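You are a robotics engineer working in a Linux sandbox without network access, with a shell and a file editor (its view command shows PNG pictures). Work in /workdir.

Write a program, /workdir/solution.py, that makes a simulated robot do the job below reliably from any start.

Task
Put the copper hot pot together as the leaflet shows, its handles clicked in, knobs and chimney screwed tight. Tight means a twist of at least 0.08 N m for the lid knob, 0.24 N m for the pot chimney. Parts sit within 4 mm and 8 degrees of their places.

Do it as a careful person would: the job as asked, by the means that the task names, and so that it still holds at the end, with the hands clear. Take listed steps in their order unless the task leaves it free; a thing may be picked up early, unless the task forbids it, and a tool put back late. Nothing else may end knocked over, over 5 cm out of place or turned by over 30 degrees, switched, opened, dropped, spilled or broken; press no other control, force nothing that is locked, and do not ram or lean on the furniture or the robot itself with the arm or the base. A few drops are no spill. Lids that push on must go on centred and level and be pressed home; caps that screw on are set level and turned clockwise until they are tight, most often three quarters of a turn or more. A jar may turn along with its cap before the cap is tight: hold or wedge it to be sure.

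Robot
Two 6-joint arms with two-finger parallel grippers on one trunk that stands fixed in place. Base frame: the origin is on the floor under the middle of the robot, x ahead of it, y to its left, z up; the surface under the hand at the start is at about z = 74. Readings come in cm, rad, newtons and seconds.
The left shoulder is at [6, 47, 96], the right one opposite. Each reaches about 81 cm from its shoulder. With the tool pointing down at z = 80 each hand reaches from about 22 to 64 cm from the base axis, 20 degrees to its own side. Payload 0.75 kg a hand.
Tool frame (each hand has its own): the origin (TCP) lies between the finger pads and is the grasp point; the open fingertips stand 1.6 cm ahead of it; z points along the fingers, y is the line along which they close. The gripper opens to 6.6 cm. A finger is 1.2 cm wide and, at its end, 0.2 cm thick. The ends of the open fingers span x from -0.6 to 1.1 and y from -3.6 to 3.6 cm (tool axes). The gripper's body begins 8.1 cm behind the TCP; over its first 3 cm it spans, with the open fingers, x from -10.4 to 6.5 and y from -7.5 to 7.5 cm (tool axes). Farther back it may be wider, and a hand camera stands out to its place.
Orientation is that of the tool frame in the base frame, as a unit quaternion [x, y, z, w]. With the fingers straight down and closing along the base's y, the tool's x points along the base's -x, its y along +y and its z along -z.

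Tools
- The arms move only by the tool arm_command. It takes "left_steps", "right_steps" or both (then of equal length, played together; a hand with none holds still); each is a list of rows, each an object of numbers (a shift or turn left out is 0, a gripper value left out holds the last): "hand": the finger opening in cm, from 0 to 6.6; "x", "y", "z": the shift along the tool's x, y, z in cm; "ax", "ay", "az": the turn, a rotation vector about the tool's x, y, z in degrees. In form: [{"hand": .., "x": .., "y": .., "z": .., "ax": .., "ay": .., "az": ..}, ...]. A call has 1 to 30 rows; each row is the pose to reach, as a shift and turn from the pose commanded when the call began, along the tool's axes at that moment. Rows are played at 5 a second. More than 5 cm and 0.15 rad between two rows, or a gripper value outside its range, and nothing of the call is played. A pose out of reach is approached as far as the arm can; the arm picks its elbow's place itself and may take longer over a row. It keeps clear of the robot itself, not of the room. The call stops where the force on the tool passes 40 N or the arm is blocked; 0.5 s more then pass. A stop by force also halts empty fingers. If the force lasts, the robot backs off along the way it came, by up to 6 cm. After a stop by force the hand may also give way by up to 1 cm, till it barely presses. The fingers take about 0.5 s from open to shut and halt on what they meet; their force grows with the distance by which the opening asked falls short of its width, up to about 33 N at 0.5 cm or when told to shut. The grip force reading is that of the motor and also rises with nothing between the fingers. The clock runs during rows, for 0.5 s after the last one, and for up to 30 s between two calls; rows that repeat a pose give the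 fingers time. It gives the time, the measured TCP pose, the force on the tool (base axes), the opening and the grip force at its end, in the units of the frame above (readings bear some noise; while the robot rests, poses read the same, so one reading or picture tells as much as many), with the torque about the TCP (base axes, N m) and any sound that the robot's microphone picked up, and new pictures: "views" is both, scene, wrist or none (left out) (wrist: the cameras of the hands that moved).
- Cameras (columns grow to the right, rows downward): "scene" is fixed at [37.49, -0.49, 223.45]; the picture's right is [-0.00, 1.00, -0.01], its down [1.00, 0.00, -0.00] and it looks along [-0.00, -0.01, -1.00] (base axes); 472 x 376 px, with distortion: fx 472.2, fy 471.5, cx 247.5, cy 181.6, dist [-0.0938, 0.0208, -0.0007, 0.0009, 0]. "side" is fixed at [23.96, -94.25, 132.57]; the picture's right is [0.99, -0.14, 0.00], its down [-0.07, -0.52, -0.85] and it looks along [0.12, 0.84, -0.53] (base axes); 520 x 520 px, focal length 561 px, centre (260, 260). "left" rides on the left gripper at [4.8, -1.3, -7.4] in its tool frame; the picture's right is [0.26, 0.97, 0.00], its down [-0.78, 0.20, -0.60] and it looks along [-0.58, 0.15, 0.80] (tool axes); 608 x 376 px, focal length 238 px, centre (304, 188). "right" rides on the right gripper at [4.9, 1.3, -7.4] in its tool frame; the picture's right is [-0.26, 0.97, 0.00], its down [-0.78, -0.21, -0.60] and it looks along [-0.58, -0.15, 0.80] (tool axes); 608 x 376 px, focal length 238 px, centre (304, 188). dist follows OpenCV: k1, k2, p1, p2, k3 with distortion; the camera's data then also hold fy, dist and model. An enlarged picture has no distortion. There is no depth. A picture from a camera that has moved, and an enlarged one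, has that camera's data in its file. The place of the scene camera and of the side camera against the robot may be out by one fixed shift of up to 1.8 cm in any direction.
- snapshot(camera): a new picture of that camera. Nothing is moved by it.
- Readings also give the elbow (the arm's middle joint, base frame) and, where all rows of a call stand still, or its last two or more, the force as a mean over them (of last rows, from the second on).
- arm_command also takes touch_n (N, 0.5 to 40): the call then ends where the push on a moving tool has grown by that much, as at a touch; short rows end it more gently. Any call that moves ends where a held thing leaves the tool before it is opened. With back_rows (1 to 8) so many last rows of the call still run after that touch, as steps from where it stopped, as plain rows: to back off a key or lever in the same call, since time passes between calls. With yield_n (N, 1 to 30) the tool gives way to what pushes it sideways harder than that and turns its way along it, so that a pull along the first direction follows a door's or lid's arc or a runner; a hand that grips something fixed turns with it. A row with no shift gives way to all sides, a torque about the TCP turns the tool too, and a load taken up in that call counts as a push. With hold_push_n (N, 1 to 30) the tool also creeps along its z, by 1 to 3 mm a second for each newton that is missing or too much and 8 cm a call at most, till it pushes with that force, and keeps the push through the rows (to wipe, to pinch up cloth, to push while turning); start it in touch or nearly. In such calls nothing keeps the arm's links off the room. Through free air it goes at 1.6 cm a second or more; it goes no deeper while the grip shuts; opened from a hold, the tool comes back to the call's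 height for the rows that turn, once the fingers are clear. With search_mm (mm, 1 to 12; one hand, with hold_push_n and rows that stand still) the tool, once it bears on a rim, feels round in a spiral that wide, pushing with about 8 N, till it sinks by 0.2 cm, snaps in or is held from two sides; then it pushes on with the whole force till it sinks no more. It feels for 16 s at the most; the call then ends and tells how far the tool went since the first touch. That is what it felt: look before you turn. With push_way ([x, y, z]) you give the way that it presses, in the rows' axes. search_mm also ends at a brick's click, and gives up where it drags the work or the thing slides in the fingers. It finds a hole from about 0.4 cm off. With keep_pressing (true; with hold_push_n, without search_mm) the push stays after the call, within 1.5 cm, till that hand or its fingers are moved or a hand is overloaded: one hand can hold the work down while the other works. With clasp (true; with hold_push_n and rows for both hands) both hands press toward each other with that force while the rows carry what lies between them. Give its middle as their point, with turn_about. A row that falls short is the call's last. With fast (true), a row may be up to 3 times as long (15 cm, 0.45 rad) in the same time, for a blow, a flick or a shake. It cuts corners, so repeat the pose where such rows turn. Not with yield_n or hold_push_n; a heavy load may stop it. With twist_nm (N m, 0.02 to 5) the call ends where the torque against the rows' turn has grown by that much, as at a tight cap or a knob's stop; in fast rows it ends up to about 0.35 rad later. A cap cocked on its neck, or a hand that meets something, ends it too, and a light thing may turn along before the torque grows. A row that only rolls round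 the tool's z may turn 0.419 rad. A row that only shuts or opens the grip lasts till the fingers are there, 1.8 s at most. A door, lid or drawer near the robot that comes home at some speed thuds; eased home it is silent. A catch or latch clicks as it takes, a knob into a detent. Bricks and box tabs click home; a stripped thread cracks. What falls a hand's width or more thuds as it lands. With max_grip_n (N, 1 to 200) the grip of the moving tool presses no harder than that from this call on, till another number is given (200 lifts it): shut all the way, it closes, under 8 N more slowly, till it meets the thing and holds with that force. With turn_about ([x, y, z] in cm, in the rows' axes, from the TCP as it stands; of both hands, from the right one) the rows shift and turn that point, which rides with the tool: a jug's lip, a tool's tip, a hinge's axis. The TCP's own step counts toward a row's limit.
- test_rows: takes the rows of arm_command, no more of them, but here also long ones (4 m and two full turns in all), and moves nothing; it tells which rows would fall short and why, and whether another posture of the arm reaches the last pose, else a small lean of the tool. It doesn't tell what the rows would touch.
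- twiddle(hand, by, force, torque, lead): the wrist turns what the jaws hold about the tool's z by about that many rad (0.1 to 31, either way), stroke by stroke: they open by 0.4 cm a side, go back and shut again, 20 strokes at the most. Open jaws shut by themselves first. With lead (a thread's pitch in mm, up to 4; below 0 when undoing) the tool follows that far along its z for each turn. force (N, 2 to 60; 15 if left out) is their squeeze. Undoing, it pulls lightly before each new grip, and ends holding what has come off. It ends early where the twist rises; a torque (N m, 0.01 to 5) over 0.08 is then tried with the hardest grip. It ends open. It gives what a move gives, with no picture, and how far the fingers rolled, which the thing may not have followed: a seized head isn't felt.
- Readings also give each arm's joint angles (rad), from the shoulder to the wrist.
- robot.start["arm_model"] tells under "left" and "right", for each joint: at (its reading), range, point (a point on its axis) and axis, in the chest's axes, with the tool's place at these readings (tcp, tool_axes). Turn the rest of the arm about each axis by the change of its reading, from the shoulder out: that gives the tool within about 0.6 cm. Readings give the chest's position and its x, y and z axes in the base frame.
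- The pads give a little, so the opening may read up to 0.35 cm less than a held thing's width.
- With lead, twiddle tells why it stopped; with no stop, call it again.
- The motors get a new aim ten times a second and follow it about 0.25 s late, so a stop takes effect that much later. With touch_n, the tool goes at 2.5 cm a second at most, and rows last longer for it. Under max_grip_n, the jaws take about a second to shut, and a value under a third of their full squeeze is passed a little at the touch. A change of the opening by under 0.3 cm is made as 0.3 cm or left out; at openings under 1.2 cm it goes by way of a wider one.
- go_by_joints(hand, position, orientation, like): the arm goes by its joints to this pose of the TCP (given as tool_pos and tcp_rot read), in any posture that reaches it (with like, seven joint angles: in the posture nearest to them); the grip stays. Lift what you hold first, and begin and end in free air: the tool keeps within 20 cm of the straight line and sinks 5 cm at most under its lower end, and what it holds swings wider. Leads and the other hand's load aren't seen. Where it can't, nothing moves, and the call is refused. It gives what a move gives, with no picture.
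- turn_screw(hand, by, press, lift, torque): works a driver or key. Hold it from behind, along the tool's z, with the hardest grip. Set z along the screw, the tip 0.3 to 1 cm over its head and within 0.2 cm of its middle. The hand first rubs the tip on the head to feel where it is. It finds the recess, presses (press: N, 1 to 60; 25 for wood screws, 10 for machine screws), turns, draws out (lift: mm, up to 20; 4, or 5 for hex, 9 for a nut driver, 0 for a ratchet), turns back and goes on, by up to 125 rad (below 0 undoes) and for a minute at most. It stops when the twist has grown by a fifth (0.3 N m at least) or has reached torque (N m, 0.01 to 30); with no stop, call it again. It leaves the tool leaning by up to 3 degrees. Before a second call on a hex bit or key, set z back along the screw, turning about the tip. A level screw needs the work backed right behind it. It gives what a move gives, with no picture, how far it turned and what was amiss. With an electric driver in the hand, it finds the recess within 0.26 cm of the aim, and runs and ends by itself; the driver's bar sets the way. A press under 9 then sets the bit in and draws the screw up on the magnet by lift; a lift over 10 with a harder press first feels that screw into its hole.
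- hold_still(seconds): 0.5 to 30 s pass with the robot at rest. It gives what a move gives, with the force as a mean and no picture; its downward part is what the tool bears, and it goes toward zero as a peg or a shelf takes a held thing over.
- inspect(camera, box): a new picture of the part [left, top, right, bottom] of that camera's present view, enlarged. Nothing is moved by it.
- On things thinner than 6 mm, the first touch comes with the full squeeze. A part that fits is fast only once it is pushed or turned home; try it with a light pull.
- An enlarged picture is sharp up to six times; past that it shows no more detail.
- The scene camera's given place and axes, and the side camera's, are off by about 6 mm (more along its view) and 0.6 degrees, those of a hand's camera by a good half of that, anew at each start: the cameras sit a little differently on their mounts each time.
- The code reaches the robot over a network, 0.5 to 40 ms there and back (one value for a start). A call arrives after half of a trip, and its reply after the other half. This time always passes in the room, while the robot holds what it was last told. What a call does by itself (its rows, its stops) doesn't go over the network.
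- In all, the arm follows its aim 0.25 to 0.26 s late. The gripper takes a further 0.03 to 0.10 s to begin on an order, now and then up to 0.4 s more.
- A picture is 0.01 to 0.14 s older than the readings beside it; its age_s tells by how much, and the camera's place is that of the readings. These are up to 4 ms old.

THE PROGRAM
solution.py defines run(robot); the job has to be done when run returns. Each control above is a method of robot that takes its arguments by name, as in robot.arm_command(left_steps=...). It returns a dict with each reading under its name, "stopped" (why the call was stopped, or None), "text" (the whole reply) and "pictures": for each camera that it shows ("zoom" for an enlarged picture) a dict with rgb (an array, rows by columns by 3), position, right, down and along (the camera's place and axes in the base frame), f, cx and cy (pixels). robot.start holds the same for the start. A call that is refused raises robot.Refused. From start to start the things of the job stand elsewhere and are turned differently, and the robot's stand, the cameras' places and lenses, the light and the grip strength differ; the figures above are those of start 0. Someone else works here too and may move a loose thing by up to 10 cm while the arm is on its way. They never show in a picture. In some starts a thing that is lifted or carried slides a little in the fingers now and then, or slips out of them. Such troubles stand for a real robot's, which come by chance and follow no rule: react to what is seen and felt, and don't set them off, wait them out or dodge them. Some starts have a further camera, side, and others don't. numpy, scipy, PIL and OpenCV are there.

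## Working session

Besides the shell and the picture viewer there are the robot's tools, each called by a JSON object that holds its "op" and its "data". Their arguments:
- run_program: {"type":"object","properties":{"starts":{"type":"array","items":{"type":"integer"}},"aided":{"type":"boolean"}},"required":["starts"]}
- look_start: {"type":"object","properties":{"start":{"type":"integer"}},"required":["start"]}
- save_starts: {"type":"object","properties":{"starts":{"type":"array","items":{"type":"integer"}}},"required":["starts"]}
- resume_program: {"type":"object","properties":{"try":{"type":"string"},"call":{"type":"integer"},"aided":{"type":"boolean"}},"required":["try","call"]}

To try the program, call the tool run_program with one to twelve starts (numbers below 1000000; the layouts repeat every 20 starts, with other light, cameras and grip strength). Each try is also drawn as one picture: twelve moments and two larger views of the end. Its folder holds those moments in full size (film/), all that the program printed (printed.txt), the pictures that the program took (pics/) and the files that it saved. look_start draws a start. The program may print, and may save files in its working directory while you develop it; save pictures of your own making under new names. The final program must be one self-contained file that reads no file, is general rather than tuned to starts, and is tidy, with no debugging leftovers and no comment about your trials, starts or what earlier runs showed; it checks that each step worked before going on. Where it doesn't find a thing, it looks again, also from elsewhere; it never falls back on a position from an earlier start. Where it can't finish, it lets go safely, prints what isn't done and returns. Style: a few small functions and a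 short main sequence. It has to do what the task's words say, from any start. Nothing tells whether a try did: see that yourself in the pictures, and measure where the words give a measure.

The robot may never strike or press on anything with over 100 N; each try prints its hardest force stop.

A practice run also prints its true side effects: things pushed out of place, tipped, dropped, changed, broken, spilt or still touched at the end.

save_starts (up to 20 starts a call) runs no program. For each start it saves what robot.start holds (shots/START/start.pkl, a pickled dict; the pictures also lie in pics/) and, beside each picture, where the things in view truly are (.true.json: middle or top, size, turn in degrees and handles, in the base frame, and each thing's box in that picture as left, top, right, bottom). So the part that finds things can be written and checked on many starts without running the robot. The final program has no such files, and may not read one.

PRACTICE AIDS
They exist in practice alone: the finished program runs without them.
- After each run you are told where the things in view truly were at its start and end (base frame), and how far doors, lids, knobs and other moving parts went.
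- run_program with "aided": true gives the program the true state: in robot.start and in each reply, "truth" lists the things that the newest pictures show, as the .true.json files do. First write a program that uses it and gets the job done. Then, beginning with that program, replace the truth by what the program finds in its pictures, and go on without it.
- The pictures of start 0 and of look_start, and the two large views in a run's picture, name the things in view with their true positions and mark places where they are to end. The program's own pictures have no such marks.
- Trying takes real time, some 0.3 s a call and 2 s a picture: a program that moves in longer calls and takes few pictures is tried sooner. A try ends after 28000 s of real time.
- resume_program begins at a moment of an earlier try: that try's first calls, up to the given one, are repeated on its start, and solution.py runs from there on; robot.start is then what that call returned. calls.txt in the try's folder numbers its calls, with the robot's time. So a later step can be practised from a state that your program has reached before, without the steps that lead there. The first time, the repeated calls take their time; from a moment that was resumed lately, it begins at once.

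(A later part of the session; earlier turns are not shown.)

```bash
cd /workdir && wc -l dev/*.py && cat dev/b.sh && cat dev/final.py
```

```text
   156 dev/a_geom.py
    52 dev/b_shapes.py
    27 dev/bias.py
    27 dev/brief.py
     3 dev/build.py
   168 dev/c_vision.py
   202 dev/d_arm.py
    14 dev/drift.py
   215 dev/e_world.py
    16 dev/est.py
   141 dev/f_survey.py
    58 dev/fake.py
     5 dev/final.py
    26 dev/fitp.py
    15 dev/fol.py
   109 dev/g_plan.py
   304 dev/h_moves.py
    98 dev/hooks.py
    28 dev/hyaw.py
   379 dev/i_steps.py
    12 dev/l1.py
    18 dev/lidyaw.py
    35 dev/log.py
    14 dev/npeck.py
     7 dev/odd.py
    27 dev/p_probe3.py
    12 dev/p_zoom.py
    15 dev/panyaw.py
    19 dev/pecks.py
    24 dev/placed.py
    19 dev/plot.py
    21 dev/see.py
    22 dev/sink.py
    30 dev/slid.py
     8 dev/sub.py
    14 dev/t1.py
    33 dev/t10.py
    25 dev/t11.py
    33 dev/t12.py
    19 dev/t13.py
    20 dev/t14.py
    29 dev/t15.py
    42 dev/t16.py
    46 dev/t17.py
    26 dev/t18.py
    24 dev/t2.py
    35 dev/t3.py
    14 dev/t4.py
    21 dev/t5.py
    35 dev/t6.py
    23 dev/t7.py
    41 dev/t8.py
    24 dev/t9.py
    13 dev/tlog.py
    48 dev/util.py
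    22 dev/z_drop.py
    14 dev/z_main.py
    66 dev/z_p1.py
    41 dev/z_p2.py
    23 dev/z_p3.py
     7 dev/z_res.py
    17 dev/z_resume.py
    19 dev/zmiss.py
  3100 total
cd /workdir; python3 dev/build.py $(cd dev; ls [a-o]_*.py | sed 's/.py$//') ${1:-z_main} hooks && python3 -c "import solution"
"""writes the clean solution.py"""
import glob,re
s=''.join(open(p).read() for p in sorted(glob.glob('/workdir/dev/[a-o]_*.py'))+['/workdir/dev/z_main.py'])
s=''.join(l for l in s.splitlines(True) if not re.match(r"\s*mark\(",l))
open('/workdir/solution.py','w').write(s)
```

```bash
cd /workdir && cp -r dev /tmp/dev_037b && bash dev/b.sh && time python3 dev/fake.py 0 4 2>&1 | tail -20
```

```text
0 trouble: unsupported operand type(s) for +: 'function' and 'list'
trouble: 'Fake' object has no attribute 'inspect'
trouble: 'Fake' object has no attribute 'inspect'
trouble: 'Fake' object has no attribute 'inspect'
trouble: 'Fake' object has no attribute 'inspect'
given up: it was tried several times
not done: pan, grate, charcoal, divider, divider, divider, divider, handle, handle, lid, lid, knob, knob, chimney, pipe, cap
t 31 calls 8 cpu 1
4 trouble: unsupported operand type(s) for +: 'function' and 'list'
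trouble: 'Fake' object has no attribute 'inspect'
trouble: 'Fake' object has no attribute 'inspect'
trouble: 'Fake' object has no attribute 'inspect'
trouble: 'Fake' object has no attribute 'inspect'
given up: it was tried several times
not done: pan, grate, charcoal, divider, divider, divider, divider, handle, handle, lid, lid, knob, knob, chimney, pipe, cap
t 31 calls 9 cpu 1
real	0m3.732s
user	0m3.570s
sys	0m0.126s
```

```bash
cd /workdir && cat dev/a_geom.py dev/c_vision.py dev/d_arm.py dev/e_world.py
```

```text
import copy
from collections import namedtuple
from contextlib import suppress

import cv2
import numpy as np
from scipy.linalg import block_diag
from scipy.spatial.transform import Rotation

inv, norm = np.linalg.inv, np.linalg.norm
chance = np.random.default_rng(0)


class Mishap(Exception):
    """Something did not go as expected; the step has to be looked at afresh."""


# ---------------------------------------------------------------- poses (cm, degrees)

def pose(shift=(0, 0, 0), turn=(0, 0, 0)):
    """A rigid motion, or rows of them for rows of shifts and turns."""
    shift, turn = np.broadcast_arrays(shift, turn)
    T = np.tile(np.eye(4), shift.shape[:-1] + (1, 1))
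    T[..., :3, :3], T[..., :3, 3] = Rotation.from_rotvec(np.radians(turn)).as_matrix(), shift
    return T


def at(x=0., y=0., z=0., yaw=0.):
    return pose((x, y, z), (0, 0, yaw))


def upright(T, z):
    return at(*T[:2, 3], z, yaw_of(T))


def turn_of(T):
    return np.degrees(Rotation.from_matrix(T[:3, :3]).as_rotvec())


def yaw_of(T):
    return np.degrees(np.arctan2(T[1, 0] - T[0, 1], T[0, 0] + T[1, 1]))


def tilt_of(T):
    return np.degrees(np.arccos(np.clip(T[2, 2], -1, 1)))


def wrap(angle, period=360.):
    return (angle + period / 2) % period - period / 2


def apply(T, points):
    return np.asarray(points, float) @ T[:3, :3].T + T[:3, 3]


def frame_of(axes, origin):
    return pose(origin, Rotation.from_matrix(np.array(axes).T).as_rotvec(degrees=True))


def gap_between(T, goal):
    """Shifts (cm) and turns (rad) along the world's axes that lead from poses to their goals."""
    turn = goal[..., :3, :3] @ np.swapaxes(T[..., :3, :3], -1, -2)
    return np.concatenate([goal[..., :3, 3] - T[..., :3, 3], Rotation.from_matrix(turn).as_rotvec()], -1)


def adjoint(T):
    """Takes a small motion along and about the axes of T to one along and about those of the world."""
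    R = T[:3, :3]
    return np.block([[R, np.radians(np.cross(T[:3, 3], R.T).T)], [np.zeros((3, 3)), R]])


def hand_pose(place, heading=0., pitch=0.):
    """The tool pointing down, its camera looking along heading, and its fingers swung that way by pitch."""
    return at(*place, heading) @ pose(turn=(0, 180 - pitch, 0))


def lattice(*axes):
    return np.stack(np.meshgrid(*axes, indexing="ij"), -1).reshape(-1, len(axes))


def span(half, step):
    n = int(np.ceil(half / step))
    return np.arange(-n, n + 1) * step


# ---------------------------------------------------------------- meshes

def skin(rings, closed=True):
    """Triangles between successive rings of points."""
    m, n = rings.shape[:2]
    i, j = np.mgrid[:m - 1, :n if closed else n - 1].reshape(2, -1)
    a, b = i * n + j, i * n + (j + 1) % n
    return rings.reshape(-1, 3), np.r_[np.c_[a, b, b + n], np.c_[a, b + n, a + n]]


def lathe(profile, n=40, arc=None, spread=(0, 0)):
    """Turns (radius, height) points about z; spread pulls the quarters apart to a rounded rectangle."""
    angle = np.radians(np.linspace(*arc, n) if arc else (np.arange(n) + .5) * 360 / n)
    way = np.c_[np.cos(angle), np.sin(angle)]
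    rings = [np.c_[max(r, 1e-3) * way + np.sign(way) * spread, np.full(n, z)] for r, z in profile]
    return skin(np.array(rings), closed=not arc)


def loft(*outlines):
    """Closed body through convex outlines of equal length."""
    rings = np.array(outlines, float)
    ends = [1e-3 * ring + .999 * ring.mean(0) for ring in rings[[0, -1]]]
    return skin(np.array([ends[0], *rings, ends[1]]))


def plate(outline, y0, y1):
    return loft(*[[(x, y, z) for x, z in outline] for y in (y0, y1)])


def box(x0, x1, y0, y1, z0, z1):
    return plate([(x0, z0), (x1, z0), (x1, z1), (x0, z1)], y0, y1)


def wire(path, radius, n=20):
    """Round bar along a path of (x, z) points."""
    path = np.array([(x, 0, z) for x, z in path])
    along = np.gradient(path, np.r_[0, np.cumsum(norm(np.diff(path, axis=0), axis=1))], axis=0)
    side = np.cross(along / norm(along, axis=1, keepdims=True), (0, 1, 0))
    angle = np.arange(n)[:, None] * 2 * np.pi / n
    return loft(*(path[:, None] + radius * (side[:, None] * np.cos(angle) + np.sin(angle) * (0, 1, 0))))


def put(piece, T):
    return apply(T, piece[0]), piece[1]


class Shape:
    """A mesh with its edges; those that are creases or outlines show in pictures."""

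    def __init__(self, *pieces):
        first = np.cumsum([0] + [len(v) for v, _ in pieces])
        self.points = np.vstack([v for v, _ in pieces])
        self.faces = np.vstack([f + k for (_, f), k in zip(pieces, first)])
        a, b, c = self.points[self.faces.T]
        normal = np.cross(b - a, c - a)
        normal /= norm(normal, axis=1, keepdims=True) + 1e-15
        sides = np.sort(self.faces[:, [0, 1, 1, 2, 2, 0]].reshape(-1, 2), axis=1)
        self.edges, one = np.unique(sides, axis=0, return_index=True)
        other = len(sides) - 1 - np.unique(sides[::-1], axis=0, return_index=True)[1]
        self.normals = normal[one // 3], normal[other // 3]
        self.crease = (one == other) | ((self.normals[0] * self.normals[1]).sum(1) < .93)
        a, b = self.points[self.edges.T]
        cloud = np.vstack([a + share * (b - a) for share in np.linspace(0, 1, 9)])
        self.cloud = cloud[np.unique(np.round(cloud / .8), axis=0, return_index=True)[1]]
        self.middle = (self.points.min(0) + self.points.max(0)) / 2
        self.radius = norm(self.points - self.middle, axis=1).max()

    def lines(self, eye):
        sight = self.points[self.edges[:, 0]] - eye
        one, other = [(n * sight).sum(1) for n in self.normals]
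        return self.edges[self.crease | (one * other < 0)]


# ---------------------------------------------------------------- pictures

def camera_of(picture):
    return frame_of([picture[k] for k in ("right", "down", "along")], picture["position"])


class View:
    """A picture with its colour gradients; eye is the camera that took it."""

    def __init__(self, picture, eye):
        self.rgb, self.eye = np.ascontiguousarray(picture["rgb"], np.uint8), eye
        self.f, self.centre = picture["f"], np.array([picture["cx"], picture["cy"]]) - .5
        self.size = np.array(self.rgb.shape[1::-1])
        if "dist" in picture:
            lens = [np.array([[self.f, 0, self.centre[0]], [0, fy, self.centre[1]], [0, 0, 1]])
                    for fy in (picture["fy"], self.f)]
            self.rgb = cv2.undistort(self.rgb, lens[0], np.array(picture["dist"], float), None, lens[1])
        self.light = cv2.GaussianBlur(np.log(self.rgb.astype(np.float32) + 25), (0, 0), 1.)
        self.dx, self.dy = [cv2.Sobel(self.light, cv2.CV_32F, *d, scale=1 / 8) for d in ((1, 0), (0, 1))]
        self.grain, self.fields, self.free = max(float(np.median(norm(self.dx, axis=2))), .002), {}, np.float32(1)

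    @property
    def camera(self):
        return self.eye.pose

    @property
    def fingers(self):
        return [self.eye.carrier.fingers] if self.eye.carrier else []

    def pixels(self, local):
        return self.f * local[..., :2] / np.maximum(local[..., 2:], .1) + self.centre.astype(local.dtype)

    def project(self, points):
        return self.pixels(apply(inv(self.camera), points))

    def hidden(self, local, solids):
        """Which points (camera frame) lie behind a face of the solids."""
        uv, covered = self.pixels(local).astype(np.float32), np.zeros(len(local), bool)
        for corners in solids if len(local) else ():
            corners = corners[(corners[..., 2].min(1) > .3) & (corners[..., 2].min(1) < local[:, 2].max())]
            flat = self.pixels(corners)
            low, high = flat.min(1).astype(np.float32), flat.max(1).astype(np.float32)
            near = np.flatnonzero(((low < uv.max(0)) & (high > uv.min(0))).all(1))
            left = np.flatnonzero(~covered)
            u, v = uv[left, :1], uv[left, 1:]
            i, k = np.nonzero((u > low[near, 0]) & (u < high[near, 0]) & (v > low[near, 1]) & (v < high[near, 1]))
            i, k = left[i], near[k]
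            d = flat[k] - uv[i, None]
            share = d[:, [1, 2, 0], 0] * d[:, [2, 0, 1], 1] - d[:, [1, 2, 0], 1] * d[:, [2, 0, 1], 0]
            share /= share.sum(1, keepdims=True) + 1e-12
            nearness = (share / corners[k, :, 2]).sum(1)
            covered[i[(share > 1e-6).all(1) & (nearness * (local[i, 2] - .06) > 1)]] = True
        return covered

    def solid(self, shape, T):
        return apply(inv(self.camera) @ T, shape.points)[shape.faces]

    def outline(self, shape, T, solids, spacing=5.):
        """Visible points on a shape's lines, each with a second one a little farther along, in the shape's frame."""
        seen = inv(self.camera) @ T
        lines = shape.points[shape.lines(inv(seen)[:3, 3])]
        lines = lines[apply(seen, lines)[..., 2].min(1) > 1]
        length = np.minimum(norm(np.diff(self.pixels(apply(seen, lines)), axis=1)[:, 0], axis=1), 1000)
        total = np.r_[0, np.cumsum(length)]
        places = np.arange(spacing / 2, total[-1], spacing)
        k = np.searchsorted(total, places) - 1
        along = lines[k, 1] - lines[k, 0]
        points = lines[k, 0] + along * ((places - total[k]) / length[k])[:, None]
        marks = np.stack([points, points + .05 * along / norm(along, axis=1, keepdims=True)], 1)
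        uv = self.pixels(apply(seen, points))
        marks = marks[((uv > 4) & (uv < self.size - 5)).all(1)]
        return marks[~self.hidden(apply(seen, marks[:, 0]), solids)]

    def trace(self, marks):
        """The pixels of marks (camera frame), and the normals of their lines there."""
        uv = self.pixels(marks)
        along = uv[..., 1, :] - uv[..., 0, :]
        normal = np.stack([-along[..., 1], along[..., 0]], -1)
        return uv[..., 0, :], normal / (np.hypot(normal[..., :1], normal[..., 1:]) + 1e-9)

    def edges_across(self, uv, normal, reach):
        """The clearest picture edges along each normal: their offsets and their strengths (0 to 1)."""
        steps = np.arange(-reach - 1, reach + 2)
        along = normal[:, ::-1] * (1, -1)
        gx = gy = 0
        for side in (-2, 0, 2):
            grid = ((uv + side * along)[:, None] + steps[:, None] * normal[:, None]).astype(np.float32)
            gx = gx + cv2.remap(self.dx, grid, None, cv2.INTER_LINEAR) / 3
            gy = gy + cv2.remap(self.dy, grid, None, cv2.INTER_LINEAR) / 3
        across, aslant = [norm(gx * w[:, :1, None] + gy * w[:, 1:, None], axis=2) for w in (normal, along)]
        before, here, after = across[:, :-2], across[:, 1:-1], across[:, 2:]
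        height = np.where((here > before) & (here >= after), np.maximum(here - 2 * aslant[:, 1:-1], 0), 0)
        offset = steps[1:-1] + np.clip((after - before) / (2 * np.maximum(2 * here - before - after, 1e-9)), -.5, .5)
        best = np.argsort(-height, axis=1)[:, :2 + reach // 2]
        height = np.take_along_axis(height, best, 1) / self.grain
        return np.take_along_axis(offset, best, 1), height ** 2 / (height ** 2 + 9) * (height / (height + 6)) ** .5

    def field(self, blur):
        """The way that the picture's edges run near each pixel, as the cosine and sine of twice its angle."""
        if blur not in self.fields:
            xx, yy, xy = (self.dx ** 2).sum(2), (self.dy ** 2).sum(2), (self.dx * self.dy).sum(2)
            field = np.dstack([xx - yy, 2 * xy]) / (xx + yy + (4 * self.grain) ** 2)[..., None]
            field = cv2.GaussianBlur(field, (0, 0), blur) * max(1., .7 * blur)
            field /= np.maximum(1, norm(field, axis=2, keepdims=True))
            self.fields[blur] = np.pad(field, ((1, 1), (1, 1), (0, 0)))
        return self.fields[blur]

    def agreement(self, marks, poses, blur=1., most=300):
        """How well the marks' lines meet picture edges (up to 1), for each of these poses of their frame."""
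        if len(marks) < 6:
            return np.zeros(len(poses))
        marks, scores = marks[::len(marks) // most + 1].reshape(-1, 3).astype(np.float32), []
        seen = (inv(self.camera) @ poses).astype(np.float32)
        for batch in np.array_split(seen, len(seen) * len(marks) // 100000 + 1):
            local = marks @ batch[:, :3, :3].transpose(0, 2, 1) + batch[:, None, :3, 3]
            uv, normal = self.trace(local.reshape(len(batch), -1, 2, 3))
            u, v = [np.clip(uv[..., k] + 1.5, 0, self.size[k] + 1).astype(int) for k in (0, 1)]
            field, nx, ny = self.field(blur)[v, u], normal[..., 0], normal[..., 1]
            scores.append((field[..., 0] * (nx * nx - ny * ny) + 2 * field[..., 1] * nx * ny).mean(1))
        return np.concatenate(scores)

    def search(self, marks, T, doubt, count, caution=.003):
        """The motion in the frame of T, within its doubt (a covariance), that lays the marks best on the picture."""
        root, best = np.linalg.cholesky(doubt), np.zeros((1, 6))
        for share, blur in ((1.2, 5.), (.4, 3.), (.2, 2.), (.08, 1.)):
            tries = np.r_[best, best[chance.integers(len(best), size=count)] + share * chance.normal(size=(count, 6))]
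            steps = tries @ root.T
            cost = (caution * tries ** 2 + .1 * np.maximum(abs(tries) - 3, 0)).sum(1)
            score = self.agreement(marks, T @ pose(steps[:, :3], steps[:, 3:]), blur) - cost
            best = tries[np.argsort(-score)[:count // 50]]
        return root @ best[0]

    def evidence(self, marks, T, reach):
        """For each mark: how it moves across its line with a motion in the frame of T, and the edges near it."""
        seen = inv(self.camera) @ T
        local = apply(seen, marks)
        uv, normal = self.trace(local)
        depth = np.maximum(local[:, 0, 2:], .5)
        pull = np.c_[normal, -(normal * local[:, 0, :2]).sum(1, keepdims=True) / depth] * self.f / depth @ seen[:3, :3]
        return np.c_[pull, np.radians(np.cross(marks[:, 0], pull))], *self.edges_across(uv, normal, reach)

    def turning(self, marks, T):
        """Those of the marks that move across their lines when their frame turns about its z."""
        pull = abs(self.evidence(marks, T, 2)[0][:, 5]) if len(marks) else np.zeros(1)
        return marks[pull[:len(marks)] > .25 * np.percentile(pull, 97)]


class Views(list):
    """Pictures from several sides, each with marks of its own, that are searched as one."""

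    search = View.search

    def agreement(self, marks, poses, blur=1.):
        return np.mean([view.agreement(own, poses, blur) for view, own in zip(self, marks)], 0)


def settle(J, offsets, strength, known, guess, widths):
    """Least squares in which each point takes the edges near it, more and more narrowly."""
    x = np.zeros(J.shape[1])
    for width in widths:
        liking = strength * np.exp(-.5 * ((offsets - (J @ x)[:, None]) / width) ** 2)
        total = liking.sum(1) + 1e-9
        weight = total / (total + .25) / (4 * width) ** 2
        information = J.T @ (J * weight[:, None]) + known
        x = np.linalg.solve(information, J.T @ (weight * (liking * offsets).sum(1) / total) + known @ guess)
    return x, information
< truncated lines 325-458 >
...              orientation=Rotation.from_matrix(T[:3, :3]).as_quat().tolist(), like=np.insert(aim, 2, 0).tolist())

    def play(self, aims, rest=0, hand=None, **options):
        """Sends joint aims as rows."""
        aims = np.vstack([aims] + [aims[-1]] * rest)
        for part in np.split(aims, range(30, len(aims), 30)):
            rows = [dict(zip(("x", "y", "z", "ax", "ay", "az", "hand"), [*D[:3, 3].tolist(), *turn_of(D).tolist()]
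                             + [hand] * (hand is not None))) for D in inv(self.chain(self.aim)[0]) @ self.chain(part)[0]]
            reply = self.call("arm_command", part[-1], **{self.side + "_steps": rows}, **options)
            if reply["stopped"]:
                raise Mishap(f"the {self.side} arm stopped: {reply['stopped']}")
        return reply

    def follow(self, path, speed, rest=2, push=(0, 0, 0), **options):
        """Runs along rows of joint angles at a speed in cm/s, with each joint's aim ahead by its lag."""
        way = np.clip(np.diff(np.vstack([self.q, path]), axis=0) * len(path) / STIR, -1, 1)
        aims, self.wanted = np.vstack([self.aim, path - self.lag(path, way, push) + self.trim]), path[-1]
        sent, meant = [gap_between(T[:-1], T[1:]) for T in (self.chain(aims)[0], self.chain(np.vstack([self.q, path]))[0])]
        rows = np.max([norm(sent[:, :3], axis=1) / 4.3, norm(sent[:, 3:], axis=1) / .13, norm(meant[:, :3], axis=1) * 5 / speed], 0)
        rows = np.r_[0, np.cumsum(rows + 1e-9)]
        times = np.linspace(0, rows[-1], int(rows[-1]) + 2)[1:]
        return self.play(np.array([np.interp(times, rows, a) for a in aims.T]).T, rest, **options)

    def line(self, q, end, count=12, level=True):
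        """Joint angles between two postures that keep the tool on a straight line, and what it holds level."""
        share = np.linspace(0, 1, count + 1)[:, None]
        path = q + share * (end - q)
        poses = self.true_chain(path)[0]
        poses[:, :3, 3] = poses[0, :3, 3] + share * (poses[-1, :3, 3] - poses[0, :3, 3])
        if level:
            yaw = np.unwrap([yaw_of(T) for T in poses @ inv(poses[0])], period=360)[-1]
            turns = pose(turn=share * (0, 0, yaw)) @ pose(turn=share * turn_of(at(yaw=-yaw) @ poses[-1] @ inv(poses[0])))
            poses[:, :3, :3] = (turns @ poses[0])[:, :3, :3]
        return self.solve(poses[1:], path[1:], rounds=8, damping=.5)[0]

    def move(self, *goals, speed=18., **options):
        """Goes through the poses on straight lines."""
        q, path = self.q, []
        for goal in goals:
            near = norm(gap_between(self.true_chain(q)[0][0], goal) * LEVER) < 4
            end, miss = self.solve(goal[None], q, rounds=5, damping=.3) if near else self.postures(goal[None])
            if miss[0] > 1:
                raise Mishap(f"a pose is out of the {self.side} arm's reach")
            path.append(self.line(q, end[0]))
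            q = end[0]
        return self.follow(np.vstack(path), speed, **options)

    def reach(self, goal, points=(0, 0, 0), within=.1, speed=10., tries=4, **options):
        """Goes to a pose and corrects, trimming the aims, till points of the tool are there, sideways most of all."""
        for _ in range(tries):
            self.move(goal, speed=speed, **options)
            self.trim = self.trim + np.clip(.4 * (self.wanted - self.q), -.005, .005)
            miss = norm((apply(goal, points) - apply(self.pose, points)) * (1, 1, .4), axis=-1).max()
            if miss < within:
                break
        return miss

    def grip(self, gap, rest=2, force=200.):
        self.shut = gap == 0
        self.play(self.aim[None], rest, float(gap), max_grip_n=force)

    def roll(self, by):
        """Turns the wrist alone (rad, clockwise); gives the torque that it then meets."""
        self.play(self.aim + np.outer(np.linspace(0, by, int(abs(by) / .35) + 2)[1:], np.eye(6)[5] * self.clockwise))
        return self.torque[2] - ROLL_DRAG

    @property
    def rolled(self):
        return self.aim[5] * self.clockwise


# ---------------------------------------------------------------- what is known of the room

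TABLE, TRAY = 74., 74.4
GRAIN = np.array([.012, .012, .012, .08, .08, .08])
WOBBLE = np.array([.03, .03, .03, .12, .12, .1])


class Thing:
    """A shape (or a camera) whose pose is known in the frame of what carries it."""

    def __init__(self, kind, local, carrier=None):
        self.kind, self.shape, self.local, self.carrier = kind, SHAPES.get(kind), local, carrier
        self.placed, self.confirmed, self.base, self.seat, self.home = False, False, None, None, None

    @property
    def pose(self):
        return self.carrier.pose @ self.local if self.carrier else self.local

    @property
    def goal(self):
        """Where a part is to end: at its seat on its base."""
        return self.base.pose @ self.seat

    @property
    def offset(self):
        return inv(self.goal) @ self.pose

    def slopes(self):
        return adjoint(self.pose)

    def amend(self, step):
        self.local = self.local @ pose(step[:3], step[3:])


class World:
    """The arms, cameras and things, with one covariance for all their errors (a Kalman filter)."""

    def __init__(self, robot):
        self.robot, self.slots, self.doubt, self.things = robot, {}, np.zeros((0, 0)), []
        self.pot = self.front = None
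        self.arms = self.left, self.right = Arm(robot, "left"), Arm(robot, "right")
        self.lenses = {name: (one["f"], (one["cx"], one["cy"]), np.array(one["rgb"].shape[1::-1]))
                       for name, one in robot.start["pictures"].items()}
        self.overhead = self.add(Thing("camera", camera_of(robot.start["pictures"]["scene"])), [1.2, 1.2, 1.4, .5, .5, .5])
        for arm in self.arms:
            self.add(arm, [.9, .5, .6, 2.5, 1.8, 1.8, .6, .3, .2, .08, .08, .1, .3, .3, .5])
            arm.eye = self.add(Thing("camera", arm.mount, arm), [.25, .25, .35, .3, .3, .3])
            arm.fingers, arm.last_look = self.add(Thing("fingers", np.eye(4), arm), np.zeros(6)), arm.q

    def add(self, member, spread):
        self.slots[member] = np.arange(len(spread)) + len(self.doubt)
        self.doubt = np.pad(self.doubt, (0, len(spread)))
        self.blur(member, spread)
        if getattr(member, "shape", None):
            self.things.append(member)
        return member

    def blur(self, member, spread, frame=None):
        """Adds doubt along and about a member's own axes, or those of a frame."""
        k, root = self.slots[member][-len(spread):], np.diag(spread)
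        if frame is not None:
            root = adjoint(inv(member.pose) @ frame) @ root
        self.doubt[np.ix_(k, k)] += root @ root.T

    def hand_over(self, thing, carrier, T, spread, frame=None):
        """The thing is now at T on a new carrier (None is the table)."""
        thing.carrier, thing.local = carrier, inv(carrier.pose) @ T if carrier else T
        self.doubt[self.slots[thing]] = self.doubt[:, self.slots[thing]] = 0
        self.blur(thing, spread, frame)

    def flip(self, thing):
        """A thing turns out to stand half a turn round."""
        k, signs = self.slots[thing], np.array([-1, -1, 1, -1, -1, 1])
        thing.local = thing.local @ at(yaw=180)
        self.doubt[k] *= signs[:, None]
        self.doubt[:, k] *= signs

    def other(self, arm):
        return self.left if arm is self.right else self.right

    def all(self, kind):
        return [thing for thing in self.things if thing.kind == kind]

    def family(self, thing):
        """A thing and all that rests on it."""
        return [thing] + [kin for child in self.things if child.carrier is thing for kin in self.family(child)]

    def slopes(self, thing, eye):
        """How a thing moves, in its own frame and as seen by a camera, with each of the errors."""
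        slopes = np.zeros((6, len(self.doubt)))
        for member, sign in ((thing, 1), (eye, -1)):
            while member:
                slopes[:, self.slots[member]] += sign * member.slopes()
                member = member.carrier
        return adjoint(inv(thing.pose)) @ slopes

    def gain(self, things, eye):
        slopes = np.vstack([self.slopes(thing, eye) for thing in things])
        doubt = slopes @ self.doubt @ slopes.T + np.diag(np.tile(GRAIN ** 2, len(things)))
        return slopes, doubt, self.doubt @ slopes.T @ inv(doubt)

    def amend(self, step):
        for member, k in self.slots.items():
            member.amend(step[k])

    def solids(self, view):
        return [view.solid(thing.shape, thing.pose) for thing in view.fingers + self.things]

    def outlines(self, view, things, most=350):
        """The visible marks of those of the things that show."""
        solids = self.solids(view)
        marks = {thing: view.outline(thing.shape, thing.pose, solids, 6. if thing.shape.radius > 9 else 4.) for thing in things}
        marks = {thing: m[m[:, 0, 2] > -3.3] if thing in view.fingers else m for thing, m in marks.items()}
        return {thing: m[::len(m) // most + 1] for thing, m in marks.items() if len(m) >= 8}

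    def marks_of(self, view, leader, group):
        """The visible marks of a group of things, in the frame of one of them."""
        marks = [apply(inv(leader.pose) @ thing.pose, m) for thing, m in self.outlines(view, group).items()]
        return np.vstack(marks + [np.zeros((0, 2, 3))])

    def spot(self, view, thing, upsets, frame):
        """How well a thing shows in a picture. Where it shows much better after one of the upsets (motions in a
        frame), it is taken to have moved."""
        marks, inner = self.marks_of(view, thing, self.family(thing)), inv(frame) @ thing.pose
        if len(marks) < 20:
            return 1.
        marks, doubt = apply(inner, marks), adjoint(inner) @ self.gain([thing], view.eye)[1] @ adjoint(inner).T

        def best_within(spread, count):
            motion = view.search(marks, frame, doubt + np.diag(spread) ** 2, count, .008)
            T = frame @ pose(motion[:3], motion[3:])
            return view.agreement(marks, T[None])[0], T @ inner

        best = best_within(np.zeros(6), 600)[0]
        mark('spot', kind=thing.kind, near=best, count=len(marks))
        for spread, bad, gain in upsets:
            score, T = best_within(spread, 3000) if best < bad else (0, None)
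            if score > max(best + gain, .42):
                mark('spot', kind=thing.kind, far=score, motion=gap_between(thing.pose, T) * (1, 1, 1, 57, 57, 57))
                best, thing.local = score, thing.local @ inv(thing.pose) @ T
                self.blur(thing, np.multiply(spread, .5), frame)
        return best

    def scan_yaw(self, view, thing, half):
        """Finds how a nearly round thing is turned, from those of its lines that move when it turns."""
        start, tries, found = thing.local, pose(turn=span(15, 1.)[:, None] * (0, 0, 1)), []
        for yaw in span(half - 15, 30):
            thing.local = start @ at(yaw=yaw)
            marks = view.turning(self.marks_of(view, thing, self.family(thing)), thing.pose)
            score = view.agreement(marks, thing.pose @ tries, 1.5)
            found.append((score.max(), thing.local @ tries[score.argmax()]))
        thing.local = max(found, key=lambda one: one[0])[1]
        mark('yaw', by=yaw_of(inv(start) @ thing.local), scores=np.array([one[0] for one in found]))

    def check_yaw(self, view):
        """A touch may turn the pot a little; that shows in its lugs, ribs and sockets alone."""
        pot, yaws = self.pot, span(6, .25)
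        marks = view.turning(view.outline(pot.shape, pot.pose, self.solids(view), 2.), pot.pose)
        score = view.agreement(marks, pot.pose @ pose(turn=yaws[:, None] * (0, 0, 1)))
        if len(marks) > 100 and score.max() > score[abs(yaws) < .6].max() + .1:
            mark('yaw', by=yaws[score.argmax()], scores=np.array([score.max(), score[abs(yaws) < .6].max()]))
            pot.local = pot.local @ at(yaw=yaws[score.argmax()])
            self.blur(pot, flat(0, .5))
            for part in self.family(pot)[1:]:
                self.blur(part, flat(0, 1), pot.pose)

    def refine(self, view, things, sought=(), reaches=(6, 3, 3)):
        """Fits the things to a picture, after a search for each (leader, followers, count) of sought.

        Returns how well each one agrees with the picture."""
        total = np.zeros(len(self.doubt))
        for leader, group, count in sought:
            _, doubt, gain = self.gain([leader], view.eye)
            step = gain @ view.search(self.marks_of(view, leader, group), leader.pose, doubt, count)
            self.amend(step)
            total += step
        marks = self.outlines(view, things)
        for reach in reaches if marks else ():
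            slopes, doubt, gain = self.gain(marks, view.eye)
            J, offsets, strength = zip(*[view.evidence(m, thing.pose, reach) for thing, m in marks.items()])
            motion, information = settle(block_diag(*J), np.vstack(offsets), np.vstack(strength), inv(doubt),
                                         -slopes @ total, np.geomspace(reach / 2, max(.7, reach / 6), 8))
            step = gain @ (motion + slopes @ total) - total
            self.amend(step)
            total += step
        if marks:
            self.doubt -= gain @ (doubt - inv(information)) @ gain.T
            self.doubt = (self.doubt + self.doubt.T) / 2
        return {thing: view.agreement(m, thing.pose[None])[0] for thing, m in marks.items()}

    def picture(self, name, eye, points):
        """A new picture; if points are given, an enlarged one of the part that shows them."""
        if points is None:
            return self.robot.snapshot(camera=name)["pictures"][name]
        (f, centre, full), local = self.lenses[name], apply(inv(eye.pose), points)
        uv = f * local[:, :2] / np.maximum(local[:, 2:], 1) + centre
        size = full * min(1, (np.ptp(uv, axis=0) / full).max())
        corner = np.clip((uv.min(0) + uv.max(0) - size) / 2, 0, full - size)
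        return self.robot.inspect(camera=name, box=np.r_[corner, corner + size].astype(int).tolist())["pictures"]["zoom"]

    def hand_view(self, arm, about=None):
        """The picture of a hand's camera, or an enlarged one of the 15 cm about a point."""
        ends = None if about is None else about + np.outer((-7.5, 7.5), arm.eye.pose[:3, 0])
        picture = self.picture(arm.side, arm.eye, ends)
        arm.note_camera(picture)
        self.blur(arm, WOBBLE * min(1.5, .3 + 3 * norm(arm.q - arm.last_look) ** .5))
        arm.last_look, arm.fingers.shape = arm.q, Shape(*finger_pieces(arm.gap))
        return View(picture, arm.eye)

    def overhead_view(self, T=None, half=(0, 0)):
        """The scene camera's picture, or an enlarged one of a rectangle about T."""
        corners = None if T is None else apply(T, lattice([-half[0], half[0]], [-half[1], half[1]], [0, 6]))
        return View(self.picture("scene", self.overhead, corners), self.overhead)
```

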